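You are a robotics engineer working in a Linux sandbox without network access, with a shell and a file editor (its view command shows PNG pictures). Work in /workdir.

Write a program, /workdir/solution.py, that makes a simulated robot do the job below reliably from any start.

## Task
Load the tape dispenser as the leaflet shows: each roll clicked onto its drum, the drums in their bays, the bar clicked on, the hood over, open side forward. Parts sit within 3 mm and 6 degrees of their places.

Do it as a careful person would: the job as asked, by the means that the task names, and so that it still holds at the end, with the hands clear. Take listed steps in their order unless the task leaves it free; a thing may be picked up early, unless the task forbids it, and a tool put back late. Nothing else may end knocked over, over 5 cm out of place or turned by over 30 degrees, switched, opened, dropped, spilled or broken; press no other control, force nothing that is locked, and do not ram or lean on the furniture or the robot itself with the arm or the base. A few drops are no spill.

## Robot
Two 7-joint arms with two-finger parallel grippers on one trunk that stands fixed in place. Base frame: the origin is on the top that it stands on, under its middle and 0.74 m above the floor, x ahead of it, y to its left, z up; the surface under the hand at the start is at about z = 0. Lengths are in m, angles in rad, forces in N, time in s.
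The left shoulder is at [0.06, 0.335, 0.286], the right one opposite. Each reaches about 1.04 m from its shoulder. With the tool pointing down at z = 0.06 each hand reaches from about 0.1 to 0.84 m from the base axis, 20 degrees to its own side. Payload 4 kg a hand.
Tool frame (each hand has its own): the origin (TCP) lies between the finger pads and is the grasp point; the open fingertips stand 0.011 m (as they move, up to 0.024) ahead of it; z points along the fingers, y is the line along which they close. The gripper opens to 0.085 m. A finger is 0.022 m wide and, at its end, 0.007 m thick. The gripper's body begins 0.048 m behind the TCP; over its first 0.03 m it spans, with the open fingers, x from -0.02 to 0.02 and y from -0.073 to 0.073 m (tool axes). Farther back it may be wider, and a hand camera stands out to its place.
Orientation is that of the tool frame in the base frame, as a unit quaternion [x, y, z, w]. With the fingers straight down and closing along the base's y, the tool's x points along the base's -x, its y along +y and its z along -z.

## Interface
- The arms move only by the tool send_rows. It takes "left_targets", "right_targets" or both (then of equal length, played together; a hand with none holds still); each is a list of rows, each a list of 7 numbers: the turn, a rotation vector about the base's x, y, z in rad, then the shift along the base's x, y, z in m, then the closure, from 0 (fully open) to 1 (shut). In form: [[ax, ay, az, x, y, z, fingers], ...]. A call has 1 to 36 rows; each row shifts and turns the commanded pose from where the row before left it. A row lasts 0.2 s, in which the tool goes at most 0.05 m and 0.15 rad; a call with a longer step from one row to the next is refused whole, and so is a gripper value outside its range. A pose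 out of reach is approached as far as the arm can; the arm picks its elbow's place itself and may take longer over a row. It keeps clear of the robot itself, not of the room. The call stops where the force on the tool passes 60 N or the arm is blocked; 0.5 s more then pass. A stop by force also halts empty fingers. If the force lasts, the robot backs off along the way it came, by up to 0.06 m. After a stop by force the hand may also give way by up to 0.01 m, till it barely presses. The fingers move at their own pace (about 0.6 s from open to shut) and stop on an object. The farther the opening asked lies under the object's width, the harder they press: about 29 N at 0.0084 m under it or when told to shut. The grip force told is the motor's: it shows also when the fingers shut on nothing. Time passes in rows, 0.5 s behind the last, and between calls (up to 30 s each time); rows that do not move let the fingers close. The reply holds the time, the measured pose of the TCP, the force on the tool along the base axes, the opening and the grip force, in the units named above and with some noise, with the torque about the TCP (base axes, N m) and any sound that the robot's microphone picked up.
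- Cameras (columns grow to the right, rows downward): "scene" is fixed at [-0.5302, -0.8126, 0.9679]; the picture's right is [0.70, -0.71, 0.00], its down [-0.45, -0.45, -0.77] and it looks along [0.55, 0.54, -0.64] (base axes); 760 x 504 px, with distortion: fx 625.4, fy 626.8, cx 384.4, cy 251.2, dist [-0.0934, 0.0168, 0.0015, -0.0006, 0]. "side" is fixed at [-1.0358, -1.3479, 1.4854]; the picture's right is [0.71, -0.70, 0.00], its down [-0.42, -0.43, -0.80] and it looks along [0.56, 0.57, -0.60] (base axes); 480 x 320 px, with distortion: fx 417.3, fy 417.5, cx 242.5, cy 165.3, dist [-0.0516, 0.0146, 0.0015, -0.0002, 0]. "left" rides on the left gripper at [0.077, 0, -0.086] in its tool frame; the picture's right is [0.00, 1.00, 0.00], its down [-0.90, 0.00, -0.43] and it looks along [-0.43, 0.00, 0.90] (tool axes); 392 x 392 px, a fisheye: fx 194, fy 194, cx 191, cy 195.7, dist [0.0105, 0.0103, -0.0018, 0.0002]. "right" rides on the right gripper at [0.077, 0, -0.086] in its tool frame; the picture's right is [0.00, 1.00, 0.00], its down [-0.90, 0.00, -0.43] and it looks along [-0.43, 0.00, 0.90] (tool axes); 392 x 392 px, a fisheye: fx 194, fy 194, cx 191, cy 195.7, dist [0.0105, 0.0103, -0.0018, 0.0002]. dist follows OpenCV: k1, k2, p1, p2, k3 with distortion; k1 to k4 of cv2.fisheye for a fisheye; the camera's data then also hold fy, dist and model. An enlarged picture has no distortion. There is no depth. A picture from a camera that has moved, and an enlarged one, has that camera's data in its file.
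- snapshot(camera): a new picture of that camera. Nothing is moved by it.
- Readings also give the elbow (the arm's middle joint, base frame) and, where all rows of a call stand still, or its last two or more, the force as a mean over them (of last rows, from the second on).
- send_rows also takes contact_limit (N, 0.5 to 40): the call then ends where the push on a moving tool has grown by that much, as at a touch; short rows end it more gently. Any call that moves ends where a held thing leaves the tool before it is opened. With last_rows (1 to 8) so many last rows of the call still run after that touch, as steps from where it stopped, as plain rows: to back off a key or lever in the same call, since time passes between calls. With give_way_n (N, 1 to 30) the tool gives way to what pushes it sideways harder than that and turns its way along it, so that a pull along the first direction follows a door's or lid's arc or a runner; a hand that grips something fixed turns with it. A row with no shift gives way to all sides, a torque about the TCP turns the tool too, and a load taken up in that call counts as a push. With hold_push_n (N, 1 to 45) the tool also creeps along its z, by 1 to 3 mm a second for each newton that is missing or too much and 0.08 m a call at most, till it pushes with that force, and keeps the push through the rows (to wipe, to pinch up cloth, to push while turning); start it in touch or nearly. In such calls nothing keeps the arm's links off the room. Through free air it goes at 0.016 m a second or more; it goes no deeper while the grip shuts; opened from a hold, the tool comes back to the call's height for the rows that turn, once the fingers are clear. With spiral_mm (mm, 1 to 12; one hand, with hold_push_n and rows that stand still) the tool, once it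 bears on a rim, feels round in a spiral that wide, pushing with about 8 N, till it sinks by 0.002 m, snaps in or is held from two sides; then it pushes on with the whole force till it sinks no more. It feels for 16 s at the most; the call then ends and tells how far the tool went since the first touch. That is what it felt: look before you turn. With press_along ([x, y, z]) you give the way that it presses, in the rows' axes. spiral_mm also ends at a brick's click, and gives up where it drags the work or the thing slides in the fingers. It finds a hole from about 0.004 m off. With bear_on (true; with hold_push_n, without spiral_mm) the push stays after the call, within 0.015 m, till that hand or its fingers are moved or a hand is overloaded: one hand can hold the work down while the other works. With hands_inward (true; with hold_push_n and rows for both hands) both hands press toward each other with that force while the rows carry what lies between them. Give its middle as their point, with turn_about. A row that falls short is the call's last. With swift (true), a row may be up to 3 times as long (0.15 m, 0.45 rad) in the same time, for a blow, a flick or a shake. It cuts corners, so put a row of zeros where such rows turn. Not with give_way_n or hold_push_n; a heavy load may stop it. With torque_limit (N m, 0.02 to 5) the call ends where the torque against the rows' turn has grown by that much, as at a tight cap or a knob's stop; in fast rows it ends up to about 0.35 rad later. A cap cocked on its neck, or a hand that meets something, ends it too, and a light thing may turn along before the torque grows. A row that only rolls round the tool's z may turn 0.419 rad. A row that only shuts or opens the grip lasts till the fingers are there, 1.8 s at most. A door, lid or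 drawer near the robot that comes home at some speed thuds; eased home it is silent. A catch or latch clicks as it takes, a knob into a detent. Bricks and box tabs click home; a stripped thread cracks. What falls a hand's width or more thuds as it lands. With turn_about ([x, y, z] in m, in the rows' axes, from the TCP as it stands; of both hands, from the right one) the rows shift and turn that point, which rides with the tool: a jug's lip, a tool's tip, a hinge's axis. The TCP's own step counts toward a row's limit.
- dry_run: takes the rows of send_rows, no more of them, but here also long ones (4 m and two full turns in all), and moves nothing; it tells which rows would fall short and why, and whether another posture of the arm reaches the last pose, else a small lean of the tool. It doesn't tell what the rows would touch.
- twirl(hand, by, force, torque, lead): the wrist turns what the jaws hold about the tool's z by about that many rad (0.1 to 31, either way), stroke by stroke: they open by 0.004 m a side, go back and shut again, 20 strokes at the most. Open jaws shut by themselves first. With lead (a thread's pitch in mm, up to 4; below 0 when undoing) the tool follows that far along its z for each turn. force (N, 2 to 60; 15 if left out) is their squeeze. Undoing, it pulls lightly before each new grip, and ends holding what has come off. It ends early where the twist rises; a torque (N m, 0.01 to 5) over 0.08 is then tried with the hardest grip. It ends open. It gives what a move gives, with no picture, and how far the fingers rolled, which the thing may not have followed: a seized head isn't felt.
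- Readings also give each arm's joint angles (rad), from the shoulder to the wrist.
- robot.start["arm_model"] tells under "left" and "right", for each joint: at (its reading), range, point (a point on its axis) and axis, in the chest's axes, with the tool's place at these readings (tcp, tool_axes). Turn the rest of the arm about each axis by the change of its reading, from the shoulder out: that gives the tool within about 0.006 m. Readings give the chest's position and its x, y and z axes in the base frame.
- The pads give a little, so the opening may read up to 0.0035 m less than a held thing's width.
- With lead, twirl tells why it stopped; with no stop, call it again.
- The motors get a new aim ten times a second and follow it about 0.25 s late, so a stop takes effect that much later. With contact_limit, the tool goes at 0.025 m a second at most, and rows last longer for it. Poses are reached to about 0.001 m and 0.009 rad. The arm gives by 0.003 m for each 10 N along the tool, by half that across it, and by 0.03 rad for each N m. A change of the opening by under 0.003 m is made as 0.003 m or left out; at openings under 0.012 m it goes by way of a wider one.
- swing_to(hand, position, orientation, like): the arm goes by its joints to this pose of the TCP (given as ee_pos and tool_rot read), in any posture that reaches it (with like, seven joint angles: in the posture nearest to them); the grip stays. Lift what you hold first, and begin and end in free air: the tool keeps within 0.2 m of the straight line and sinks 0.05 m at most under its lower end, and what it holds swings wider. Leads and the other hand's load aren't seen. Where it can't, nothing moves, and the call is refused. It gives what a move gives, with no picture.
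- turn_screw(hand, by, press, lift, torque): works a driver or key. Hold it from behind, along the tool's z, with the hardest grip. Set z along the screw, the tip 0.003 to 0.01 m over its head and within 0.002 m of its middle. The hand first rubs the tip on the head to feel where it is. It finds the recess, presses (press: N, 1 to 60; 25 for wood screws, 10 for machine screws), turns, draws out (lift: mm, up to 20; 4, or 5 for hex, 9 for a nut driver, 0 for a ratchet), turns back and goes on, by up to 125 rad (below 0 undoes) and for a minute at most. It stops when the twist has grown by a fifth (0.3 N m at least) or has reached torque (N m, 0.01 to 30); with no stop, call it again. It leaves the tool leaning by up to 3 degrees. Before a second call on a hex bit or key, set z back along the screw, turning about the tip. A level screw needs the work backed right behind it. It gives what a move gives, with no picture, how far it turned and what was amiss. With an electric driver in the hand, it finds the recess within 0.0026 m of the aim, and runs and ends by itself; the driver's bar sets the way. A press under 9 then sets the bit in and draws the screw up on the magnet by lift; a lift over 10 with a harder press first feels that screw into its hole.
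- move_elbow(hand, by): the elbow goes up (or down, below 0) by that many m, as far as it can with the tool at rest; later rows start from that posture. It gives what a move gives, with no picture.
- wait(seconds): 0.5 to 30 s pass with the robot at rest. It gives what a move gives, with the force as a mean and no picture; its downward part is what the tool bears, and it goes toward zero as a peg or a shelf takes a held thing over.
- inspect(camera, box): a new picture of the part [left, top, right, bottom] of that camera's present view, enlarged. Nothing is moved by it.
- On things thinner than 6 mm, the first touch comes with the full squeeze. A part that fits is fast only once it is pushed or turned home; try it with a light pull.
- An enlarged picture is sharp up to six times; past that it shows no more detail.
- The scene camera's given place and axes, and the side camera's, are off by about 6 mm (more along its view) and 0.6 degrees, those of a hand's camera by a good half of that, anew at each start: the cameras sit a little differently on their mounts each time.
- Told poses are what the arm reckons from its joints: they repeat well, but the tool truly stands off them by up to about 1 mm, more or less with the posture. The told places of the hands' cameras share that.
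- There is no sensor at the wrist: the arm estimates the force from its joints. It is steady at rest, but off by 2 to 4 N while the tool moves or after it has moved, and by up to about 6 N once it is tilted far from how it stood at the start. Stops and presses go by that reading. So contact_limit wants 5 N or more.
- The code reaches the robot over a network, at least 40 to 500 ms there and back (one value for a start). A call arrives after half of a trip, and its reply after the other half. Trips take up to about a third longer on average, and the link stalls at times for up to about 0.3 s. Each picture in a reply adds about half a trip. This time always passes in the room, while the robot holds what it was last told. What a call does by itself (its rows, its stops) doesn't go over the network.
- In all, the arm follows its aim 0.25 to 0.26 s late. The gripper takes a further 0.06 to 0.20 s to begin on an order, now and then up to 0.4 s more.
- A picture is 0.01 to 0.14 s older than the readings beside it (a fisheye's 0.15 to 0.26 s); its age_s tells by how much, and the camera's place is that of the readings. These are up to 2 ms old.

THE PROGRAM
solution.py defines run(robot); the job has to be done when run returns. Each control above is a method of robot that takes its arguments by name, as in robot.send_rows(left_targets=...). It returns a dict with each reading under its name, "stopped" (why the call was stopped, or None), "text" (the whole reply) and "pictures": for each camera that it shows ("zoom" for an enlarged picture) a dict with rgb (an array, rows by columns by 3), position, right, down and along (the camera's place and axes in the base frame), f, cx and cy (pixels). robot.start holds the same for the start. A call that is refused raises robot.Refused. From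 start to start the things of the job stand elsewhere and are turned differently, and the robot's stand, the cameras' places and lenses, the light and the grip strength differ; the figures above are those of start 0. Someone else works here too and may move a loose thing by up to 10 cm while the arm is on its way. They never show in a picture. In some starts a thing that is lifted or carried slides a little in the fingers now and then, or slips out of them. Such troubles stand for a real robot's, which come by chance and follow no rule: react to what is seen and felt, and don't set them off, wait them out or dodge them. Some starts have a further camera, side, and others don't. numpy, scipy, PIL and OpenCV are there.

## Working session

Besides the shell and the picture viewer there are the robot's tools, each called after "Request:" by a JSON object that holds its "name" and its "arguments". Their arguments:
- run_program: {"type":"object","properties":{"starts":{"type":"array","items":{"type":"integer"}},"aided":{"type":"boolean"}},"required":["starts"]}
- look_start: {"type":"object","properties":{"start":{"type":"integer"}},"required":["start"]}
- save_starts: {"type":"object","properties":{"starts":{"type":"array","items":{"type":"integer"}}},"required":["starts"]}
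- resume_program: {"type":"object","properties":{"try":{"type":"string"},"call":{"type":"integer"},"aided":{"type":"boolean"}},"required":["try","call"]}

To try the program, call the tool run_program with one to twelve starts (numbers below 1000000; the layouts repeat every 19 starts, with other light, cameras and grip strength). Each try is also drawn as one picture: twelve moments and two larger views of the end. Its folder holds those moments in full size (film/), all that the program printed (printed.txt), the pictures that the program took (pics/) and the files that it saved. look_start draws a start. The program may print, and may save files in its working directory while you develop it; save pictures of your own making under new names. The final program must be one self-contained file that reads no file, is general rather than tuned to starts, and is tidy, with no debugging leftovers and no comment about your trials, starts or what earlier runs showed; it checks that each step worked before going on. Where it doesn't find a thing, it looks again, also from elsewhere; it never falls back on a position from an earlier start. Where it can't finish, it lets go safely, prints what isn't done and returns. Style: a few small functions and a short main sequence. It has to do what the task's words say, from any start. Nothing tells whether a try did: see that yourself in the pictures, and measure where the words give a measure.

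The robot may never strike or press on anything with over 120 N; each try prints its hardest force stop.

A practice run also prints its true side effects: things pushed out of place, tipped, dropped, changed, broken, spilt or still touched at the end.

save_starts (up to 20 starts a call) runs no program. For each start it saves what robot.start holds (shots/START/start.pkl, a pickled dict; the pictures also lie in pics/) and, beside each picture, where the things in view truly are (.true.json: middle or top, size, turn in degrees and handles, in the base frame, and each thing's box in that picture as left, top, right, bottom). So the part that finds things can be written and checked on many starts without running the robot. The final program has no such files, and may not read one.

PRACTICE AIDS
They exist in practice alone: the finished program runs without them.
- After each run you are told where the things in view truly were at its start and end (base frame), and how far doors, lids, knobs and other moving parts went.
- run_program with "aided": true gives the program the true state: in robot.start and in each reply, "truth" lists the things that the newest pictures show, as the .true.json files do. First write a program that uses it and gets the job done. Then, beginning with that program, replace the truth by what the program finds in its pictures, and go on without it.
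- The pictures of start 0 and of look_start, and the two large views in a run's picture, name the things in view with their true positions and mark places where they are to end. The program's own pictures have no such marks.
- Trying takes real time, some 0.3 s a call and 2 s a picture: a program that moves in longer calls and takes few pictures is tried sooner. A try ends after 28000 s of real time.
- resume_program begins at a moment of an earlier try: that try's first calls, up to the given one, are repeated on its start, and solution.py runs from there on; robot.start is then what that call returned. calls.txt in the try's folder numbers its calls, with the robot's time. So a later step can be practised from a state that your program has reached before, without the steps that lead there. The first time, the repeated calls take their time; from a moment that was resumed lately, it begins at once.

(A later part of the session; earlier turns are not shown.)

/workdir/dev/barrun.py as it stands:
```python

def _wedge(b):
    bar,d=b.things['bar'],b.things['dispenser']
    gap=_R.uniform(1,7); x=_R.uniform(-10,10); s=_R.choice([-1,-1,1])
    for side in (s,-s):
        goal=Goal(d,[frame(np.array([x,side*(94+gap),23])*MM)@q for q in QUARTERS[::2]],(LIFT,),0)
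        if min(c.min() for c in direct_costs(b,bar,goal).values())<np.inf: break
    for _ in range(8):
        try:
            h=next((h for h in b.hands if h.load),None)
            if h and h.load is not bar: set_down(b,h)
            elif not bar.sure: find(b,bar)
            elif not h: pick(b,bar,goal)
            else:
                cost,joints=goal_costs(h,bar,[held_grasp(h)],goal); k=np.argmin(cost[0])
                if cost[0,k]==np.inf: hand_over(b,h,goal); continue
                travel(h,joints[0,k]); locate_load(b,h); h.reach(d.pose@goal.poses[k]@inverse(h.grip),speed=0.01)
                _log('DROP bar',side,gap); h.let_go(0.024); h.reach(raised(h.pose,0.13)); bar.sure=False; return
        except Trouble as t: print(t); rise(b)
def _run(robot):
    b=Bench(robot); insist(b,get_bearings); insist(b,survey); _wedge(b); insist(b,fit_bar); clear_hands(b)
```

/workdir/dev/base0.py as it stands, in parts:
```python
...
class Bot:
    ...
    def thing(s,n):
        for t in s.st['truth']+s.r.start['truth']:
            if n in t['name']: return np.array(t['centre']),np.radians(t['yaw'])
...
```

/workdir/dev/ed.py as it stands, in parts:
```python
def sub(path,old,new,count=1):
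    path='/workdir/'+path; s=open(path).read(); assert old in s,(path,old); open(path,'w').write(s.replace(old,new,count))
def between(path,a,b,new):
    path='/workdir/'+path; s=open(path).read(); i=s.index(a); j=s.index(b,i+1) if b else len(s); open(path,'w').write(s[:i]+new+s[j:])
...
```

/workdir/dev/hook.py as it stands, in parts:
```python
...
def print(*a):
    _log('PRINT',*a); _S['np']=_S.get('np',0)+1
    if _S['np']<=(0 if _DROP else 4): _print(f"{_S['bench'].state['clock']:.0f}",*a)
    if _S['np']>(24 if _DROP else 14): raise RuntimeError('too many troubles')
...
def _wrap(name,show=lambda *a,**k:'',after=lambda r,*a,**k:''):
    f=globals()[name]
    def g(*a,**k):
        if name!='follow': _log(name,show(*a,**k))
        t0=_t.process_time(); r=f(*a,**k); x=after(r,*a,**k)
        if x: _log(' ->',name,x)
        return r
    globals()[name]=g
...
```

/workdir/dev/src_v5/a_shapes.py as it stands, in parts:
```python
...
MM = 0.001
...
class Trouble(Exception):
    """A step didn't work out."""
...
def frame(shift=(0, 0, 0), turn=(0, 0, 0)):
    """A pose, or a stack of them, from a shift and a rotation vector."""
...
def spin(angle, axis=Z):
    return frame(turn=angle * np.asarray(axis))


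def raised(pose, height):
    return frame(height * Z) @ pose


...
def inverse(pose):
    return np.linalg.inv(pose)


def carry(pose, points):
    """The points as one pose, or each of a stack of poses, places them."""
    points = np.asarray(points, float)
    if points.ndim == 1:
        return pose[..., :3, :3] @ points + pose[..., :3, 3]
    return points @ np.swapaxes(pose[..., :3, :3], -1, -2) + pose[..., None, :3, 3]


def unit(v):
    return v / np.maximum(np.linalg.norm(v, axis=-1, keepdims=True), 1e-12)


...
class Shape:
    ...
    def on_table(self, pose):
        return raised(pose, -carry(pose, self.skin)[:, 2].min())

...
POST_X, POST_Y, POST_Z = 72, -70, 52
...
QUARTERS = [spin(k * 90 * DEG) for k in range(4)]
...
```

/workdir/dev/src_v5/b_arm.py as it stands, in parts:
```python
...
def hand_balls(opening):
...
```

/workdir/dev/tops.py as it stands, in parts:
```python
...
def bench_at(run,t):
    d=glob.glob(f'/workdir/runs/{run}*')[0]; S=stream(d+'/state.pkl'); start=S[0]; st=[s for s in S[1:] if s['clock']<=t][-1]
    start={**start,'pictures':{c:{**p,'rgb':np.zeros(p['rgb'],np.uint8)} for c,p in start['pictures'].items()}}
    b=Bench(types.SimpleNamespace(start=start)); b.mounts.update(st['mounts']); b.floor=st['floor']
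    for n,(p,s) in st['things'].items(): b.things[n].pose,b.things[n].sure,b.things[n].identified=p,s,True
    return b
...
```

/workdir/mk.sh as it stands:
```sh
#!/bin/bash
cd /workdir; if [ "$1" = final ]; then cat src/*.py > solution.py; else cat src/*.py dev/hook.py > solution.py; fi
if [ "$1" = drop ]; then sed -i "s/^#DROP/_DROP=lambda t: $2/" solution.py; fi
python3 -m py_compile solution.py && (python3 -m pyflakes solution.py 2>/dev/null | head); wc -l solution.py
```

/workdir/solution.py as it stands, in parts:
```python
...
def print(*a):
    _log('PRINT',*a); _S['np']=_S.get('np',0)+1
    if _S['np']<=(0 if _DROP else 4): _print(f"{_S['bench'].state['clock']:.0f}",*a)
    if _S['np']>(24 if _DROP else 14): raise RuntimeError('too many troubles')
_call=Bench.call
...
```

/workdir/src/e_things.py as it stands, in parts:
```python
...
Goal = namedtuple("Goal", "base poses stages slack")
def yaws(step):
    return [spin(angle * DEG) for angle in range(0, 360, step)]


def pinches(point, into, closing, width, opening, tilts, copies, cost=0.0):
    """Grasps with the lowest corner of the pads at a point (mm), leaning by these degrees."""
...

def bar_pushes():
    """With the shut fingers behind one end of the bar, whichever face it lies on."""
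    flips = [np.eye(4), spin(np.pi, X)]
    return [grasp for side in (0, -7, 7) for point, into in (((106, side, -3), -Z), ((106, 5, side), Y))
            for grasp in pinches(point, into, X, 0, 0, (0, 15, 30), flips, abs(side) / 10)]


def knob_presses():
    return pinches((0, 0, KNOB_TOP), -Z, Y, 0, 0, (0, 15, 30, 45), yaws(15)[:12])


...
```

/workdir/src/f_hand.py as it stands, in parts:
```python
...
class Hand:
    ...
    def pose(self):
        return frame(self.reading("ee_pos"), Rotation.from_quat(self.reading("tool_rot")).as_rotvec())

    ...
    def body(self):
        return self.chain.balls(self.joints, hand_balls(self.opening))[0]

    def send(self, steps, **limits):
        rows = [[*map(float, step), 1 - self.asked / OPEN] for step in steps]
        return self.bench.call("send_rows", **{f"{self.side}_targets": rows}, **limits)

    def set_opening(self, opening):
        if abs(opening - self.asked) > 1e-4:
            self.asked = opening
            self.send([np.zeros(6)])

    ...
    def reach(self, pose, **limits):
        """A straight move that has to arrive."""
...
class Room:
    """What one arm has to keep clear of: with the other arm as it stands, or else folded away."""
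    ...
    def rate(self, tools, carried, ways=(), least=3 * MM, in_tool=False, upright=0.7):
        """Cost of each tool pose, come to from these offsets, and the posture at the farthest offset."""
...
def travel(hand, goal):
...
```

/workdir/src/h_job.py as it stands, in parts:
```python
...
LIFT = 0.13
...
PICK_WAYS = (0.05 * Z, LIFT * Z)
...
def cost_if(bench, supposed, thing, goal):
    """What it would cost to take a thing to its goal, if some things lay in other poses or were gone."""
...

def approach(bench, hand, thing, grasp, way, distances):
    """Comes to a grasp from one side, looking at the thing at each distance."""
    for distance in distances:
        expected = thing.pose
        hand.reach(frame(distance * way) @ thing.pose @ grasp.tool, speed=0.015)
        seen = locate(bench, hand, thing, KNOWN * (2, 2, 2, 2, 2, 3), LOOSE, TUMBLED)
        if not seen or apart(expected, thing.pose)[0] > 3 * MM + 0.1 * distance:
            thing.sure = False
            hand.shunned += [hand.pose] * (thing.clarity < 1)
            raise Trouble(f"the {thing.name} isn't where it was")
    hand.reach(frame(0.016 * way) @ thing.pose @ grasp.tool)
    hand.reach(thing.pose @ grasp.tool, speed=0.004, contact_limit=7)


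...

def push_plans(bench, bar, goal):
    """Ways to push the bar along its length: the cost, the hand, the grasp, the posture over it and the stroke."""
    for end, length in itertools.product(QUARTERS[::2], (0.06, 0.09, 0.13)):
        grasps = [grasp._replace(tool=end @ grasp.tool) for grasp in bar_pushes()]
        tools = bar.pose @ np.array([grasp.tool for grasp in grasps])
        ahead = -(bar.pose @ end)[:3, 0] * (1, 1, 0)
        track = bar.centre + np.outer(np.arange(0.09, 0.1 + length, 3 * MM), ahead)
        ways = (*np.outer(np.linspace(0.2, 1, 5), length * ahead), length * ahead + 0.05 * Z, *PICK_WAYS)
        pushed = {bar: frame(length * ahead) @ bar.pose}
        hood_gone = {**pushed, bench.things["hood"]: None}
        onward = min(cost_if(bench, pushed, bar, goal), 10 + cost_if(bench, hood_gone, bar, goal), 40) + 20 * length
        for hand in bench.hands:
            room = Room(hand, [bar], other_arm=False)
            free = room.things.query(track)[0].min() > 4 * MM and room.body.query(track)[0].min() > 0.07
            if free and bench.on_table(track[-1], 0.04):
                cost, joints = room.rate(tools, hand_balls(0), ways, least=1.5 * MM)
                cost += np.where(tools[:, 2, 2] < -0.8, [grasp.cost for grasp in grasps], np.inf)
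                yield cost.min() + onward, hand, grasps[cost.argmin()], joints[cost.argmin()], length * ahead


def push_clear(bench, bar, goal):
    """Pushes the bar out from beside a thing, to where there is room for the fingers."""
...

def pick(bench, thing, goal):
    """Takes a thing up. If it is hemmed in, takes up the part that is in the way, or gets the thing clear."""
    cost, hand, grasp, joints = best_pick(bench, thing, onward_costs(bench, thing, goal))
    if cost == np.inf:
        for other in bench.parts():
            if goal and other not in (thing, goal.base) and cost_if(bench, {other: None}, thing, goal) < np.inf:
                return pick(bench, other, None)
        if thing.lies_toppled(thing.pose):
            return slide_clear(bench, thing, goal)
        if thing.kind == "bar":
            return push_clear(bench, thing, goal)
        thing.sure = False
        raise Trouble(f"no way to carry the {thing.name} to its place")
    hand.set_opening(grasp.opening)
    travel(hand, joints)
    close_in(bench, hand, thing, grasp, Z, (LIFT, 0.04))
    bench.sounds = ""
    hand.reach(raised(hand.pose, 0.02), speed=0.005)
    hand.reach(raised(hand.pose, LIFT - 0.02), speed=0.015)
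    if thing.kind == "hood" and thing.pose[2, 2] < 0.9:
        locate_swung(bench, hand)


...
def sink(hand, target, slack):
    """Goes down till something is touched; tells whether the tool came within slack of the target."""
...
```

```bash
cd /workdir; cat > dev/pusht2.py <<'E'
exec(open('/workdir/dev/tops.py').read())
import time,sys
for run,t in (('071_start157',238),('071_start158',300),('071_start161',338)):
    b=bench_at(run,t); bar=b.things['bar']; d=b.things['dispenser']
    print(run,'disp',d.pose[:3,3].round(3),round(np.degrees(np.arctan2(d.pose[1,0],d.pose[0,0]))))
    for n,th in b.things.items():
        if th.pose is not None: print('   ',n,(carry(inverse(d.pose),th.centre)*1000).round(),end=';')
    print()
    seat=frame((0, POST_Y * MM, (POST_Z + 6) * MM)); goal = Goal(d, [seat @ turn for turn in QUARTERS[::2]], (0.085, 0.02, 0), 6 * MM)
    for end, length in itertools.product(QUARTERS[::2], (0.06, 0.09, 0.13)):
        grasps = [grasp._replace(tool=end @ grasp.tool) for grasp in bar_pushes()]
        tools = bar.pose @ np.array([grasp.tool for grasp in grasps])
        ahead = -(bar.pose @ end)[:3, 0] * (1, 1, 0)
        track = bar.centre + np.outer(np.arange(0.09, 0.1 + length, 3 * MM), ahead)
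        ways = (*np.outer(np.linspace(0.2, 1, 5), length * ahead), length * ahead + 0.05 * Z, *PICK_WAYS)
        pushed = {bar: frame(length * ahead) @ bar.pose}
        s=f'{(ahead@d.pose[:3,:3]).round(1)} {length} onward {cost_if(b,pushed,bar,goal):.1f} '
        for hand in b.hands:
            room = Room(hand, [bar], other_arm=False)
            cost, joints = room.rate(tools, hand_balls(0), ways, least=1.5 * MM)
            c2=cost+np.where(tools[:, 2, 2] < -0.8, [grasp.cost for grasp in grasps], np.inf)
            s+=f'| {hand.side} things {room.things.query(track)[0].min()*1000:.0f} body {room.body.query(track)[0].min()*1000:.0f} table {b.on_table(track[-1], 0.04)} cost {cost.min():.1f} {c2.min():.1f}'
        print(s)
E
./mk.sh; timeout 300 python3 dev/pusht2.py; sed -n 1,140p src/f_hand.py
```

```text
2315 solution.py
071_start157 disp [ 0.26 -0.23 -0.  ] 11
    leaflet [ 328. -115.  135.];    carton [446. 476.  55.];    dispenser [ 0.  0. 42.];    board [189. 289.   7.];    hood [  76. -263.   68.];    bar [-45. -96.   6.];    yellow drum [225. 385.  23.];    12 mm roll [-65. 370.   6.];    red drum [ 56. 337.  26.];    24 mm roll [-74. 236.  13.];    blue drum [153. 193.  35.];    36 mm roll [-222. -204.   18.];
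[ 1. -0. -0.] 0.06 onward inf | left things 13 body 264 table True cost inf inf| right things 13 body 418 table True cost inf inf
[ 1. -0. -0.] 0.09 onward inf | left things 13 body 264 table True cost inf inf| right things 13 body 418 table True cost inf inf
[ 1. -0. -0.] 0.13 onward 4.1 | left things 13 body 264 table True cost inf inf| right things 13 body 418 table True cost inf inf
[-1.  0.  0.] 0.06 onward 5.2 | left things 31 body 33 table True cost 3.9 4.7| right things 31 body 357 table True cost inf inf
[-1.  0.  0.] 0.09 onward 4.7 | left things 31 body 30 table True cost 4.0 4.7| right things 31 body 357 table True cost inf inf
[-1.  0.  0.] 0.13 onward 10.8 | left things 31 body 30 table True cost 4.5 5.3| right things 31 body 357 table True cost inf inf
071_start158 disp [ 0.27 -0.25 -0.  ] 3
    leaflet [261.  -5. 139.];    carton [313. 513.  55.];    dispenser [ 0.  0. 42.];    board [ 51. 286.   8.];    hood [  20. -274.   67.];    bar [-55. -99.   6.];    yellow drum [ 56. 388.  23.];    12 mm roll [-177.  465.    6.];    red drum [247. 287.  26.];    24 mm roll [-266.  107.   12.];    blue drum [ 47. 184.  35.];    36 mm roll [-173. -195.   17.];
[1. 0. 0.] 0.06 onward inf | left things 10 body 248 table True cost inf inf| right things 10 body 427 table True cost inf inf
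[1. 0. 0.] 0.09 onward inf | left things 10 body 248 table True cost inf inf| right things 10 body 427 table True cost inf inf
[1. 0. 0.] 0.13 onward inf | left things 1 body 248 table True cost inf inf| right things 1 body 427 table True cost inf inf
[-1. -0. -0.] 0.06 onward inf | left things 42 body 29 table True cost 4.3 5.0| right things 42 body 359 table True cost inf inf
[-1. -0. -0.] 0.09 onward inf | left things 42 body 29 table True cost 4.2 5.0| right things 42 body 359 table True cost inf inf
[-1. -0. -0.] 0.13 onward inf | left things 42 body 29 table True cost inf inf| right things 42 body 359 table True cost inf inf
071_start161 disp [ 0.36  0.13 -0.  ] 179
    leaflet [-244.   58.  134.];    carton [-241. -503.   56.];    dispenser [ 0.  0. 42.];    board [   7. -258.    8.];    hood [ -1. 218.  67.];    bar [ -9. -99.   6.];    yellow drum [  10. -360.   25.];    12 mm roll [ 237. -384.    8.];    red drum [-160. -274.   27.];    24 mm roll [261. -30.  13.];    blue drum [ 116. -210.   34.];    36 mm roll [225. 173.  18.];
[ 1.  0. -0.] 0.06 onward inf | left things 13 body 284 table True cost inf inf| right things 13 body 177 table True cost inf inf
[ 1.  0. -0.] 0.09 onward 4.0 | left things 13 body 270 table True cost inf inf| right things 13 body 152 table True cost inf inf
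[ 1.  0. -0.] 0.13 onward 2.0 | left things 13 body 255 table True cost inf inf| right things 13 body 124 table True cost inf inf
[-1. -0.  0.] 0.06 onward inf | left things 1 body 466 table True cost inf inf| right things 1 body 409 table True cost inf inf
[-1. -0.  0.] 0.09 onward 3.0 | left things 1 body 466 table True cost inf inf| right things 1 body 409 table True cost inf inf
[-1. -0.  0.] 0.13 onward inf | left things 1 body 466 table True cost inf inf| right things 1 body 409 table True cost inf inf
# ---------------------------------------------------------------- moving

class Hand:
    """One arm: its readings, its moves and what it holds."""

    def __init__(self, bench, side):
        self.bench, self.side = bench, side
        self.chain = Chain(bench.robot.start, side)
        self.eye = inverse(self.pose) @ camera_pose(bench.robot.start["pictures"][side])
        self.asked = self.opening
        self.load, self.grasp, self.grip, self.width, self.felt = None, None, None, 0, None
        self.shunned, self.trail = [], [self.joints]

    def reading(self, name):
        return self.bench.state[f"{self.side}_{name}"]

    @property
    def pose(self):
        return frame(self.reading("ee_pos"), Rotation.from_quat(self.reading("tool_rot")).as_rotvec())

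    @property
    def joints(self):
        return np.array(self.reading("joint angles"))

    @property
    def opening(self):
        return float(np.clip(self.reading("gripper_width"), 0, OPEN))

    @property
    def squeeze(self):
        return self.reading("finger_force")

    @property
    def other(self):
        return next(hand for hand in self.bench.hands if hand is not self)

    def carried(self):
        """The hand and its load as balls in the tool's frame."""
        if not self.load:
            return hand_balls(self.opening)
        points = carry(self.grip, self.load.probes)
        return np.vstack([hand_balls(self.opening), np.c_[points, np.full(len(points), 4 * MM)]])

    def body(self):
        return self.chain.balls(self.joints, hand_balls(self.opening))[0]

    def send(self, steps, **limits):
        rows = [[*map(float, step), 1 - self.asked / OPEN] for step in steps]
        return self.bench.call("send_rows", **{f"{self.side}_targets": rows}, **limits)

    def set_opening(self, opening):
        if abs(opening - self.asked) > 1e-4:
            self.asked = opening
            self.send([np.zeros(6)])

    def move(self, pose, speed=0.025, **limits):
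        """Goes straight to the pose; tells whether the move was stopped."""
        way = np.r_[turn_between(self.pose, pose), pose[:3, 3] - self.pose[:3, 3]]
        count = min(36, int(max(np.linalg.norm(way[:3]) / 0.1, np.linalg.norm(way[3:]) / speed)) + 1)
        return bool(self.send([way / count] * count, **limits)["stopped"])

    def reach(self, pose, **limits):
        """A straight move that has to arrive."""
        for _ in range(3):
            self.move(pose, **limits)
            self.check_load()
            distance, angle = apart(self.pose, pose)
            if distance < 3 * MM and angle < 2 * DEG:
                return
        self.shunned.append(pose)
        raise Trouble(f"the {self.side} hand was held up")

    def swing(self, joints, halvings=2):
        """Goes by the joints, in legs that are short enough to follow the planned way."""
        for goal in np.linspace(self.joints, joints, int(np.abs(joints - self.joints).max() / 1.3) + 2)[1:]:
            pose = self.chain.forward(goal)[0][0]
            try:
                self.bench.call("swing_to", hand=self.side, position=pose[:3, 3].tolist(), like=goal.tolist(),
                                orientation=Rotation.from_matrix(pose[:3, :3]).as_quat().tolist())
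            except Refusal:
                if halvings:
                    self.swing((self.joints + goal) / 2, halvings - 1)
                    self.swing(goal, halvings - 1)
            self.check_load()
            if apart(self.pose, pose)[0] > 0.015:
                raise Trouble(f"the {self.side} arm didn't get through")

    def shut_gently(self, opening):
        """Finds the lightest grip that holds: more than about 2 N would flatten a ring."""
        for attempt in range(12):
            self.set_opening(opening + 5 * MM)
            self.asked = opening
            self.send([np.zeros(6)] * 4)
            if 0.55 < self.squeeze < 2 + 0.2 * attempt or opening < 6 * MM:
                return
            if self.squeeze < 2:
                opening -= FINGER_STEP
            else:
                opening = max(opening + FINGER_STEP, self.opening - 0.4 * MM)

    def take_hold(self, thing, grasp):
        if grasp.within:
            self.set_opening(grasp.width)
        elif thing.soft:
            self.shut_gently(grasp.width)
        else:
            self.set_opening(0)
        if not -6.5 * MM < self.opening - grasp.width < 3.5 * MM or self.squeeze < 0.5 and not grasp.within:
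            self.set_opening(grasp.opening)
            thing.sure = False
            raise Trouble(f"the fingers missed the {thing.name}")
        self.load, self.grasp, self.grip = thing, grasp, inverse(self.pose) @ thing.pose
        self.width, self.felt, thing.seated = self.opening, thing.pose, False

    def let_go(self, opening):
        self.load = None
        self.set_opening(opening)

    def track_load(self, squeeze_before):
        """Keeps up with the load's pose, and with the place where it was last felt."""
        self.load.pose = self.pose @ self.grip
        if max(squeeze_before, self.squeeze) > 0.5:
            self.felt = self.load.pose

    def check_load(self, unseen=False):
        if self.load and (self.opening < self.width / 2 or unseen and self.squeeze < 0.5):
            thing, self.load = self.load, None
            thing.pose, thing.missed_at, thing.sure, thing.slips = self.felt, thing.pose, False, thing.slips + 1
            raise Trouble(f"the {thing.name} slipped out")


class Room:
    """What one arm has to keep clear of: with the other arm as it stands, or else folded away."""

    def __init__(self, hand, without=(), other_arm=True, extra=MAST[:0]):
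        self.hand, things = hand, hand.bench.things
        skins = [carry(t.pose, t.shape.skin) for t in things.values()
                 if t.pose is not None and t is not hand.load and t not in without]
        self.things = cKDTree(np.vstack(skins + [-Z]))
        other = hand.other
```

```bash
cd /workdir; grep -n "PLATE_Z\b" src/a_shapes.py | head -3; sed -n 140,200p src/f_hand.py; cat dev/ed.py; grep -n "push_clear" -r dev/*.py mk.sh | head; grep -n "def hand_balls" -A22 src/b_arm.py
```

```text
214:PLATE_Z, KNOB_TOP = 14, 135
220:    pieces = [box(-105, 105, -86, 86, 0, PLATE_Z)]
223:            outline = ((5.4, PLATE_Z), (36, PLATE_Z), (17, 84), (10.4, 84), (5.4, 76))
        other = hand.other
        self.balls = np.vstack([MAST, extra, other.chain.column, other.body() if other_arm else other.chain.folded])
        self.body = cKDTree(self.balls[:, :3])
        self.wall = hand.bench.wall()

    def gaps(self, joints, carried):
        """For each posture the least gap to anything but the table, and the height of its lowest point."""
        balls = self.hand.chain.balls(joints, carried)
        centres, radii = balls[..., :3], balls[..., 3]
        distance, nearest = self.body.query(centres, k=3, distance_upper_bound=0.2)
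        gap = (distance - self.balls[nearest.clip(0, len(self.balls) - 1), 3]).min(-1)
        gap = np.minimum(gap, self.things.query(centres, distance_upper_bound=0.12, eps=0.02)[0])
        gap = np.minimum(gap, centres @ self.wall[:3] + self.wall[3])
        own = np.concatenate([np.broadcast_to(self.hand.chain.column[::2], (len(balls), 5, 4)), balls[:, :5]], 1)
        far = np.linalg.norm(centres[:, 14:, None] - own[:, None, :, :3], axis=-1) - own[:, None, :, 3]
        gap[:, 14:] = np.minimum(gap[:, 14:], far.min(-1))
        return (gap - radii).min(1).clip(None, 0.06), (centres[..., 2] - radii).min(1)

    def rate(self, tools, carried, ways=(), least=3 * MM, in_tool=False, upright=0.7):
        """Cost of each tool pose, come to from these offsets, and the posture at the farthest offset."""
        chain, hand = self.hand.chain, self.hand
        _, first, copies = np.unique(tools[:, :3].round(4) + 0.0, axis=0, return_index=True, return_inverse=True)
        tools = tools[first]
        joints, fine = chain.solve(tools)
        cost = np.where(fine, upright * (np.arccos(-tools[:, 2, 2].clip(-1, 1)) / (45 * DEG)) ** 2, np.inf)
        for pose in hand.shunned:
            distance, angle = apart(tools, pose)
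            cost += 3 * np.exp(-(distance / 0.15) ** 2 - (angle / 0.5) ** 2)
        for way in (0 * Z, *ways):
            left = np.flatnonzero(cost < np.inf)
            if not len(left):
                break
            poses = tools[left]
            poses[:, :3, 3] += poses[:, :3, :3] @ way if in_tool else way
            reached, fine = chain.solve(poses, joints[left]) if way.any() else (joints[left], True)
            gap, lowest = self.gaps(reached, carried)
            fine &= (np.abs(reached - joints[left]).max(1) < 0.9) & (gap > least) & (lowest > 0)
            crowding = 3 * np.exp(-gap.clip(0) / 0.006) + 0.8 * np.exp(-gap.clip(0) / 0.03)
            cost[left] += np.where(fine, (crowding + strain(reached)) / (1 + len(ways)) ** 0.5, np.inf)
            joints[left] = reached
        cost += 0.06 * np.abs(joints - hand.joints).max(1)
        return cost[copies.ravel()], joints[copies.ravel()]

    def route(self, goal):
        """Postures that lead to the goal through free air, high over the table.

        The arm's trail is among those tried, so that it finds back through a narrow gap.
        """
        start, carried = self.hand.joints, self.hand.carried()
        gap, lowest = self.gaps(np.array([start, goal]), carried)
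        if gap[1] < -2 * MM or lowest[1] < 0.03:
            return None
        margin = np.minimum(0.022, np.minimum(0.7 * gap, gap - 2 * MM))
        floor = np.minimum(self.hand.bench.floor, lowest - 0.008)

        def free(joints):
            ends = np.abs(joints[:, None] - [start, goal]).max(-1) < 0.35
            gaps, heights = self.gaps(joints, carried)
            return (gaps > np.where(ends, margin, 0.022).min(1)) & (heights > floor.min())

        def leg_free(a, b):
def sub(path,old,new,count=1):
    path='/workdir/'+path; s=open(path).read(); assert old in s,(path,old); open(path,'w').write(s.replace(old,new,count))
def between(path,a,b,new):
    path='/workdir/'+path; s=open(path).read(); i=s.index(a); j=s.index(b,i+1) if b else len(s); open(path,'w').write(s[:i]+new+s[j:])
A,B,C,D,E,F,G,H='src/a_shapes.py src/b_arm.py src/c_vision.py src/d_search.py src/e_things.py src/f_hand.py src/g_look.py src/h_job.py'.split(); K='dev/hook.py'
dev/hook.py:73:_wrap('push_clear',lambda b,t,g:f'{carry(inverse(b.things["dispenser"].pose),t.centre)*1000}',lambda r,b,t,g:f'{carry(inverse(b.things["dispenser"].pose),t.centre)*1000}')
28:def hand_balls(opening):
29-    gap, tip = opening / 2 / MM, tip_reach(opening) / MM
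30-    finger = np.vstack([box_balls(-12, 12, gap - 0.5, gap + 8, tip - 16, tip + 0.5, 4.3),
31-                        box_balls(-12.5, 12.5, gap - 0.5, gap + 13.5, tip - 42, tip - 7, 7),
32-                        box_balls(-16, 16, gap, gap + 31, tip - 64, tip - 33, 13),
33-                        box_balls(-22, 22, 0, 64 + gap / 4, -98, -42, 22)])
34-    return np.vstack([finger, finger * (1, -1, 1, 1), box_balls(-40, 40, -40, 40, -190, -80, 40),
35-                      box_balls(-57, -25, -28, 28, -122, -78, 16), box_balls(30, 98, -26, 26, -116, -80, 18),
36-                      box_balls(30, 78, -48, 48, -168, -132, 18)])
37-
38-
39-def placed_balls(pose, balls):
40-    centres = carry(pose, balls[:, :3])
41-    return np.concatenate([centres, np.broadcast_to(balls[:, 3:], (*centres.shape[:-1], 1))], -1)
42-
43-
44-MAST = np.vstack([box_balls(-58, 58, -58, 58, -30, 110, 58), box_balls(-130, 90, -45, 45, 60, 130, 35),
45-                  rod_balls(np.array([0.01, 0, 0.1]), np.array([-0.21, 0, 0.95]), 0.03, 30),
46-                  box_balls(-260, -120, -80, 80, 850, 980, 60)])
47-
48-
49-class Chain:
50-    """Kinematics of one arm, for many postures at once."""
```

```bash
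cd /workdir; rm -rf dev/src_v6; cp -r src dev/src_v6; cat > /tmp/e.py <<'E'
exec(open('/workdir/dev/ed.py').read())
between(E,'def bar_pushes():','def knob_presses','''def bar_drags():
    """With the shut fingers on whichever face of the bar lies up."""
    flips = [np.eye(4), spin(np.pi, X)]
    return [grasp for x, side in itertools.product((0, -20, 20), (0, -4, 4))
            for point, into, across in (((x, side, 6), -Z, Y), ((x, -8, side), Y, Z)) for closing in (across, X)
            for grasp in pinches(point, into, closing, 0, 0, (0, 15, 30), flips, abs(x) / 20 + abs(side) / 10)]


''')
between(H,'def push_plans(','def pick(','''def drag_plans(bench, bar, goal):
    """Ways to drag the bar: the cost, the hand, the grasp, the posture over it and the stroke."""
    grasps = [grasp for grasp in bar_drags() if (bar.pose @ grasp.tool)[2, 2] < -0.8]
    tools = bar.pose @ np.array([grasp.tool for grasp in grasps])
    rooms = [Room(hand, [bar], other_arm=False) for hand in bench.hands]
    spine = carry(bar.pose, np.outer(np.arange(-85, 86, 5) * MM, X))
    for turn, length in itertools.product(yaws(45), (0.035, 0.07, 0.12)):
        stroke = length * unit(carry(turn, bar.pose[:3, 0] * (1, 1, 0)))
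        track = spine + np.linspace(0.1, 1, 30)[:, None, None] * stroke
        if not grasps or not bench.on_table(bar.centre + stroke, 0.12) or not all(
                room.things.query(track)[0].min() > 5.5 * MM and room.body.query(track)[0].min() > 0.07
                for room in rooms):
            continue
        dragged = {bar: frame(stroke) @ bar.pose}
        onward = cost_if(bench, dragged, bar, goal)
        if onward == np.inf:
            onward = min(10 + cost_if(bench, {**dragged, bench.things["hood"]: None}, bar, goal), 40)
        ways = (*np.outer(np.linspace(0.25, 1, 4), stroke), stroke + 0.05 * Z, *PICK_WAYS)
        for room in rooms:
            cost, joints = room.rate(tools, hand_balls(0), ways, least=1.5 * MM)
            cost += [grasp.cost + onward + 20 * length for grasp in grasps]
            yield cost.min(), room.hand, grasps[cost.argmin()], joints[cost.argmin()], stroke


def drag_clear(bench, bar, goal):
    """Drags the bar under the fingertips from beside a thing to where there is room to grip it."""
    plans = [plan for plan in drag_plans(bench, bar, goal) if plan[0] < np.inf]
    bar.sure = False
    if not plans:
        raise Trouble("no way to get hold of the bar")
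    _, hand, grasp, joints, stroke = min(plans, key=lambda plan: plan[0])
    hand.set_opening(grasp.opening)
    travel(hand, joints)
    approach(bench, hand, bar, grasp, Z, (LIFT, 0.04))
    sink(hand, raised(bar.pose @ grasp.tool, -3 * MM), 6 * MM)
    hand.send([np.zeros(6)] * 6 + [np.r_[0, 0, 0, stroke / 24]] * 24, hold_push_n=9, press_along=[0, 0, -1])
    hand.reach(raised(hand.pose, LIFT), speed=0.012)
    bar.pose = frame(stroke) @ bar.pose


''')
sub(H,'return push_clear(bench','return drag_clear(bench')
sub(H,'''    hand.reach(frame(0.016 * way) @ thing.pose @ grasp.tool)
    hand.reach(thing.pose @ grasp.tool, speed=0.004, contact_limit=7)
''','''    hand.reach(frame(0.016 * way) @ thing.pose @ grasp.tool)
''')
sub(H,'''    approach(bench, hand, thing, grasp, way, distances)
    hand.take_hold''','''    approach(bench, hand, thing, grasp, way, distances)
    hand.reach(thing.pose @ grasp.tool, speed=0.004, contact_limit=7)
    hand.take_hold''')
sub(H,'"""Comes to a grasp from one side, looking at the thing at each distance."""','"""Comes close to a grasp from one side, looking at the thing at each distance."""')
sub(H,'''    grasps = [grasp for grasp in bar_drags() if (bar.pose @ grasp.tool)[2, 2] < -0.8]
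    tools = bar.pose @ np.array([grasp.tool for grasp in grasps])
''','''    grasps = bar_drags()
    tools = bar.pose @ np.array([grasp.tool for grasp in grasps])
    upright = np.flatnonzero(tools[:, 2, 2] < max(-0.8, tools[:, 2, 2].min() + 0.01))
    grasps, tools = [grasps[k] for k in upright], tools[upright]
''')
sub(H,'if not grasps or not bench.on_table','if not bench.on_table')
sub(K,"_wrap('push_clear'","_wrap('drag_clear'")
E
python3 /tmp/e.py; grep -n "def on_table" -A8 src/g_look.py; cat > dev/pusht2.py <<'E'
exec(open('/workdir/dev/tops.py').read())
import time,sys
for run,t in (('071_start157',238),('071_start158',300),('071_start161',338),('071_start157',196),('071_start158',257)):
    b=bench_at(run,t); bar=b.things['bar']; d=b.things['dispenser']; t0=time.time()
    seat=frame((0, POST_Y * MM, (POST_Z + 6) * MM)); goal = Goal(d, [seat @ turn for turn in QUARTERS[::2]], (0.085, 0.02, 0), 6 * MM)
    print(run,(carry(inverse(d.pose),bar.centre)*1000).round(),[(round(float(p[0]),1),p[1].side,(p[4]@d.pose[:3,:3]*1000).round()[:2].tolist()) for p in drag_plans(b,bar,goal) if p[0]<np.inf],round(time.time()-t0,1))
E
./mk.sh; timeout 300 python3 dev/pusht2.py
```

```text
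75:    def on_table(self, point, margin=0):
76-        """Whether a point is over this table, which lies about the leaflet, and not over a neighbour's."""
77-        x, y, _ = carry(inverse(self.things["leaflet"].pose), point)
78-        return abs(x) < 0.66 - margin and margin - 0.7 < y < 0.15 - margin
79-
80-    def unhidden(self, thing, points, eye, through=()):
81-        """Which points have no other thing in front of them."""
82-        free = np.ones(len(points), bool)
83-        for other in self.things.values():
2321 solution.py
071_start157 [-45. -96.   6.] [(7.1, 'left', [-25.0, -24.0]), (6.9, 'right', [-25.0, -24.0]), (11.4, 'left', [-51.0, -48.0]), (10.2, 'right', [-51.0, -48.0]), (6.7, 'left', [-1.0, -35.0]), (8.5, 'right', [-1.0, -35.0]), (15.5, 'left', [-2.0, -70.0]), (7.5, 'left', [24.0, -25.0]), (9.1, 'right', [24.0, -25.0]), (15.2, 'left', [48.0, -51.0]), (44.7, 'left', [35.0, -1.0]), (44.9, 'right', [35.0, -1.0]), (45.3, 'left', [70.0, -2.0]), (45.8, 'right', [70.0, -2.0]), (12.2, 'left', [120.0, -4.0])] 7.1
071_start158 [-55. -99.   6.] [(17.8, 'left', [-24.0, -25.0]), (15.9, 'left', [1.0, -35.0]), (15.7, 'left', [25.0, -24.0]), (15.4, 'left', [50.0, -49.0]), (44.9, 'left', [35.0, 1.0]), (44.4, 'right', [35.0, 1.0]), (45.6, 'left', [70.0, 1.0]), (45.2, 'right', [70.0, 1.0]), (47.1, 'left', [120.0, 2.0])] 6.2
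071_start161 [ -9. -99.   6.] [(46.1, 'left', [-35.0, -0.0]), (46.6, 'right', [-35.0, -0.0]), (46.4, 'left', [35.0, 0.0]), (46.7, 'right', [35.0, 0.0]), (48.0, 'left', [70.0, 0.0]), (48.5, 'right', [70.0, 0.0]), (11.2, 'right', [120.0, 1.0])] 4.6
071_start157 [  8. -97.  23.] [(4.4, 'left', [-35.0, -0.0]), (4.6, 'right', [-35.0, -0.0]), (7.1, 'left', [-70.0, -0.0]), (7.3, 'right', [-70.0, -0.0]), (5.5, 'left', [-25.0, -25.0]), (6.7, 'right', [-25.0, -25.0]), (8.1, 'left', [-49.0, -50.0]), (10.9, 'right', [-49.0, -50.0]), (16.7, 'left', [-85.0, -85.0]), (13.1, 'left', [0.0, -35.0]), (16.2, 'right', [0.0, -35.0]), (13.4, 'left', [25.0, -25.0]), (15.8, 'right', [25.0, -25.0]), (14.5, 'left', [50.0, -49.0]), (17.4, 'right', [50.0, -49.0]), (4.7, 'left', [35.0, 0.0]), (5.2, 'right', [35.0, 0.0]), (7.1, 'left', [70.0, 0.0]), (8.3, 'right', [70.0, 0.0]), (6.2, 'left', [120.0, 0.0]), (6.9, 'right', [120.0, 0.0])] 12.5
071_start158 [ -0. -95.  22.] [(5.1, 'left', [-35.0, -0.0]), (5.4, 'right', [-35.0, -0.0]), (13.7, 'left', [-25.0, -25.0]), (15.8, 'right', [-25.0, -25.0]), (14.6, 'left', [-49.0, -50.0]), (13.2, 'left', [0.0, -35.0]), (17.3, 'right', [0.0, -35.0]), (15.1, 'left', [0.0, -70.0]), (13.5, 'left', [25.0, -25.0]), (15.2, 'right', [25.0, -25.0]), (7.3, 'left', [50.0, -49.0]), (4.6, 'left', [35.0, 0.0]), (4.6, 'right', [35.0, 0.0]), (7.9, 'left', [70.0, 0.0]), (8.4, 'right', [70.0, 0.0])] 9.1
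```

```bash
cd /workdir; ./mk.sh; sed -i 's/^#DROP/_DROP=lambda t: 0/' solution.py; cat dev/barrun.py >> solution.py; sed -i "s/_S\['np'\]>(24 if/_S['np']>(8 if/" solution.py
```

```text
2321 solution.py
```

Request:
{"name": "run_program", "arguments": {"starts": [157,158,161,156,159,160], "aided": true}}

```text
start 157: the program ran to its end; ended at 289 s after 142 calls; force stops 0; side effects: none; picture: runs/072_start157/film.png
truly, at the start (base frame, m): bench tape dispenser middle [0.261, -0.228, 0.042], turned 11.0 degrees; yellow drum middle [0.409, 0.193, 0.023], turned -100.0 degrees; red drum middle [0.252, 0.114, 0.025], turned -168.0 degrees; blue drum middle [0.374, -0.008, 0.035], turned -100.0 degrees; clear dust hood middle [0.385, -0.472, 0.068], turned -59.0 degrees; narrow tape roll middle [0.128, 0.124, 0.006], turned 105.0 degrees; medium tape roll middle [0.144, -0.009, 0.012], turned -156.0 degrees; wide tape roll middle [0.084, -0.471, 0.018], turned 128.0 degrees; tape rest bar middle [0.219, -0.681, 0.006], turned 127.0 degrees; leaflet middle [0.605, -0.278, 0.133], turned -88.0 degrees; loading board middle [0.391, 0.092, 0.007], turned -100.0 degrees
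truly, at the end (base frame, m): bench tape dispenser middle [0.261, -0.228, 0.042], turned 11.0 degrees; yellow drum middle [0.409, 0.193, 0.023], turned -100.0 degrees; red drum middle [0.252, 0.114, 0.025], turned -168.0 degrees; blue drum middle [0.374, -0.008, 0.035], turned -100.0 degrees; clear dust hood middle [0.385, -0.472, 0.068], turned -59.0 degrees; narrow tape roll middle [0.128, 0.124, 0.006], turned 105.0 degrees; medium tape roll middle [0.144, -0.009, 0.012], turned -156.0 degrees; wide tape roll middle [0.084, -0.471, 0.018], turned 128.0 degrees; tape rest bar middle [0.274, -0.297, 0.058], turned -169.0 degrees; leaflet middle [0.605, -0.278, 0.133], turned -88.0 degrees; loading board middle [0.391, 0.092, 0.007], turned -100.0 degrees
troubles 0

start 158: the program ran to its end; ended at 429 s after 172 calls; force stops 0; side effects: none; picture: runs/072_start158/film.png
truly, at the start (base frame, m): bench tape dispenser middle [0.268, -0.247, 0.042], turned 3.0 degrees; yellow drum middle [0.305, 0.142, 0.023], turned -90.0 degrees; red drum middle [0.501, 0.05, 0.025], turned 175.0 degrees; blue drum middle [0.305, -0.062, 0.035], turned -90.0 degrees; clear dust hood middle [0.299, -0.52, 0.068], turned -88.0 degrees; narrow tape roll middle [0.071, 0.208, 0.006], turned 2.0 degrees; medium tape roll middle [-0.003, -0.153, 0.012], turned -110.0 degrees; wide tape roll middle [0.105, -0.45, 0.018], turned -68.0 degrees; tape rest bar middle [0.111, -0.627, 0.006], turned -116.0 degrees; leaflet middle [0.528, -0.241, 0.133], turned -85.0 degrees; loading board middle [0.305, 0.04, 0.007], turned -90.0 degrees; sealed tape carton middle [0.56, 0.28, 0.055], turned -84.0 degrees
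truly, at the end (base frame, m): bench tape dispenser middle [0.268, -0.247, 0.042], turned 3.0 degrees; yellow drum middle [0.305, 0.142, 0.023], turned -90.0 degrees; red drum middle [0.501, 0.05, 0.025], turned 175.0 degrees; blue drum middle [0.305, -0.062, 0.035], turned -90.0 degrees; clear dust hood middle [0.299, -0.52, 0.068], turned -88.0 degrees; narrow tape roll middle [0.071, 0.208, 0.006], turned 2.0 degrees; medium tape roll middle [-0.003, -0.153, 0.012], turned -110.0 degrees; wide tape roll middle [0.105, -0.45, 0.018], turned -68.0 degrees; tape rest bar middle [0.271, -0.317, 0.058], turned 3.0 degrees; leaflet middle [0.528, -0.241, 0.133], turned -85.0 degrees; loading board middle [0.305, 0.04, 0.007], turned -90.0 degrees; sealed tape carton middle [0.56, 0.28, 0.055], turned -84.0 degrees
troubles 1

start 161: the program ran to its end; ended at 340 s after 147 calls; force stops 0; side effects: none; picture: runs/072_start161/film.png
truly, at the start (base frame, m): bench tape dispenser middle [0.355, 0.132, 0.042], turned 179.0 degrees; yellow drum middle [0.355, 0.492, 0.023], turned -90.0 degrees; red drum middle [0.523, 0.401, 0.025], turned -57.0 degrees; blue drum middle [0.246, 0.343, 0.031], turned -116.0 degrees; clear dust hood middle [0.351, -0.086, 0.068], turned -91.0 degrees; narrow tape roll middle [0.128, 0.521, 0.006], turned -116.0 degrees; medium tape roll middle [0.094, 0.168, 0.012], turned 132.0 degrees; wide tape roll middle [0.126, -0.036, 0.018], turned 99.0 degrees; tape rest bar middle [0.253, -0.294, 0.006], turned -48.0 degrees; loading board middle [0.355, 0.39, 0.007], turned -90.0 degrees; leaflet middle [0.598, 0.071, 0.133], turned -90.0 degrees
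truly, at the end (base frame, m): bench tape dispenser middle [0.355, 0.132, 0.042], turned 179.0 degrees; yellow drum middle [0.355, 0.492, 0.023], turned -90.0 degrees; red drum middle [0.523, 0.401, 0.025], turned -57.0 degrees; blue drum middle [0.246, 0.343, 0.031], turned -116.0 degrees; clear dust hood middle [0.351, -0.087, 0.068], turned -91.0 degrees; narrow tape roll middle [0.128, 0.521, 0.006], turned -116.0 degrees; medium tape roll middle [0.094, 0.168, 0.012], turned 132.0 degrees; wide tape roll middle [0.126, -0.036, 0.018], turned 99.0 degrees; tape rest bar middle [0.357, 0.202, 0.058], turned 179.0 degrees; loading board middle [0.355, 0.39, 0.007], turned -90.0 degrees; leaflet middle [0.598, 0.071, 0.133], turned -90.0 degrees
troubles 0

start 156: the program ran to its end; ended at 289 s after 139 calls; force stops 0; side effects: none; picture: runs/072_start156/film.png
truly, at the start (base frame, m): bench tape dispenser middle [0.218, 0.027, 0.042], turned -173.0 degrees; yellow drum middle [0.417, 0.477, 0.023], turned -103.0 degrees; red drum middle [0.407, 0.097, 0.025], turned 72.0 degrees; blue drum middle [0.372, 0.278, 0.035], turned -103.0 degrees; clear dust hood middle [0.515, -0.193, 0.068], turned -6.0 degrees; narrow tape roll middle [0.21, 0.484, 0.006], turned 10.0 degrees; medium tape roll middle [0.188, 0.287, 0.012], turned -94.0 degrees; wide tape roll middle [0.156, -0.173, 0.018], turned -42.0 degrees; tape rest bar middle [0.297, -0.372, 0.006], turned -142.0 degrees; leaflet middle [0.6, 0.102, 0.133], turned -94.0 degrees; loading board middle [0.394, 0.378, 0.007], turned -103.0 degrees
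truly, at the end (base frame, m): bench tape dispenser middle [0.218, 0.027, 0.042], turned -173.0 degrees; yellow drum middle [0.417, 0.477, 0.023], turned -103.0 degrees; red drum middle [0.407, 0.097, 0.025], turned 72.0 degrees; blue drum middle [0.372, 0.278, 0.035], turned -103.0 degrees; clear dust hood middle [0.515, -0.193, 0.068], turned -6.0 degrees; narrow tape roll middle [0.21, 0.484, 0.006], turned 10.0 degrees; medium tape roll middle [0.188, 0.287, 0.012], turned -94.0 degrees; wide tape roll middle [0.156, -0.173, 0.018], turned -42.0 degrees; tape rest bar middle [0.209, 0.096, 0.058], turned -173.0 degrees; loading board middle [0.394, 0.378, 0.007], turned -103.0 degrees; leaflet middle [0.6, 0.102, 0.133], turned -94.0 degrees
troubles 0

start 159: the program ran to its end; ended at 325 s after 152 calls; force stops 0; side effects: none; picture: runs/072_start159/film.png
truly, at the start (base frame, m): bench tape dispenser middle [0.503, 0.004, 0.042], turned 176.0 degrees; yellow drum middle [0.895, -0.035, 0.023], turned 172.0 degrees; red drum middle [0.783, -0.283, 0.025], turned -163.0 degrees; blue drum middle [0.612, 0.19, 0.031], turned -158.0 degrees; clear dust hood middle [0.181, 0.148, 0.068], turned 117.0 degrees; narrow tape roll middle [0.924, 0.185, 0.006], turned 50.0 degrees; medium tape roll middle [0.736, 0.251, 0.012], turned 100.0 degrees; wide tape roll middle [0.011, 0.123, 0.018], turned -154.0 degrees; tape rest bar middle [0.319, 0.084, 0.006], turned -104.0 degrees; leaflet middle [0.459, -0.248, 0.133], turned -173.0 degrees
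truly, at the end (base frame, m): bench tape dispenser middle [0.503, 0.004, 0.042], turned 176.0 degrees; yellow drum middle [0.895, -0.035, 0.023], turned 172.0 degrees; red drum middle [0.783, -0.283, 0.025], turned -163.0 degrees; blue drum middle [0.612, 0.19, 0.031], turned -158.0 degrees; clear dust hood middle [0.181, 0.148, 0.068], turned 117.0 degrees; narrow tape roll middle [0.924, 0.185, 0.006], turned 50.0 degrees; medium tape roll middle [0.736, 0.251, 0.012], turned 100.0 degrees; wide tape roll middle [0.011, 0.123, 0.018], turned -154.0 degrees; tape rest bar middle [0.508, 0.074, 0.058], turned -4.0 degrees; leaflet middle [0.459, -0.248, 0.133], turned -173.0 degrees; loading board middle [0.794, -0.021, 0.007], turned 172.0 degrees
troubles 0

start 160: the program ran to its end; ended at 350 s after 174 calls; force stops 0; side effects: none; picture: runs/072_start160/film.png
truly, at the start (base frame, m): bench tape dispenser middle [0.321, -0.28, 0.042], turned 176.0 degrees; yellow drum middle [0.396, 0.127, 0.023], turned -90.0 degrees; red drum middle [0.397, 0.025, 0.029], turned -90.0 degrees; blue drum middle [0.397, -0.077, 0.035], turned -90.0 degrees; clear dust hood middle [0.369, -0.561, 0.068], turned -5.0 degrees; narrow tape roll middle [0.121, 0.1, 0.006], turned -51.0 degrees; medium tape roll middle [0.238, -0.073, 0.012], turned 120.0 degrees; wide tape roll middle [0.157, -0.468, 0.018], turned 29.0 degrees; tape rest bar middle [0.172, -0.734, 0.006], turned -130.0 degrees; leaflet middle [0.599, -0.306, 0.133], turned -89.0 degrees; loading board middle [0.397, 0.025, 0.007], turned -90.0 degrees
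truly, at the end (base frame, m): bench tape dispenser middle [0.321, -0.28, 0.042], turned 176.0 degrees; yellow drum middle [0.396, 0.127, 0.023], turned -90.0 degrees; red drum middle [0.397, 0.025, 0.029], turned -90.0 degrees; blue drum middle [0.397, -0.077, 0.035], turned -90.0 degrees; clear dust hood middle [0.369, -0.561, 0.068], turned -5.0 degrees; narrow tape roll middle [0.121, 0.1, 0.006], turned -51.0 degrees; medium tape roll middle [0.238, -0.073, 0.012], turned 120.0 degrees; wide tape roll middle [0.157, -0.468, 0.018], turned 29.0 degrees; tape rest bar middle [0.326, -0.21, 0.058], turned -4.0 degrees; leaflet middle [0.599, -0.306, 0.133], turned -89.0 degrees; loading board middle [0.397, 0.025, 0.007], turned -90.0 degrees
troubles 1
```

```bash
cd /workdir; for s in 157 158 161 156 159 160; do echo == $s; grep -E 'drag_clear|PRINT|DROP|MOVED' runs/072_start$s/log.txt | head -20; done; awk 'length>120' src/*.py
```

```text
== 157
  187.5 DROP bar -1 2.045598309676104
  190.3 drag_clear [  4.94 -96.38   5.87]
  227.9  -> drag_clear [ -19.29 -120.58    6.21]
== 158
  251.1 DROP bar -1 4.133617102777035
  254.7 drag_clear [ -5.66 -98.47   6.36]
  297.3 PRINT the left hand was held up; trying again
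== 161
  236.9 DROP bar 1 6.2981865889048025
  240.6 drag_clear [ 6.04 95.43  5.59]
  272.2  -> drag_clear [126.41  97.83   6.74]
== 156
  188.7 DROP bar 1 4.793357566784191
  191.6 drag_clear [-3.99 98.76  6.12]
  238.1  -> drag_clear [ -4.05 132.28   7.01]
== 159
  219.7 DROP bar -1 4.922481469839935
  222.6 drag_clear [ -6.86 -99.59   6.11]
  267.5  -> drag_clear [  -6.66 -134.16    6.11]
== 160
  187.8 PRINT the bar slipped out
  256.0 DROP bar -1 3.1350770538999306
  258.9 drag_clear [  3.9  -96.51   6.69]
  302.4  -> drag_clear [   4.3  -130.9     6.84]
```

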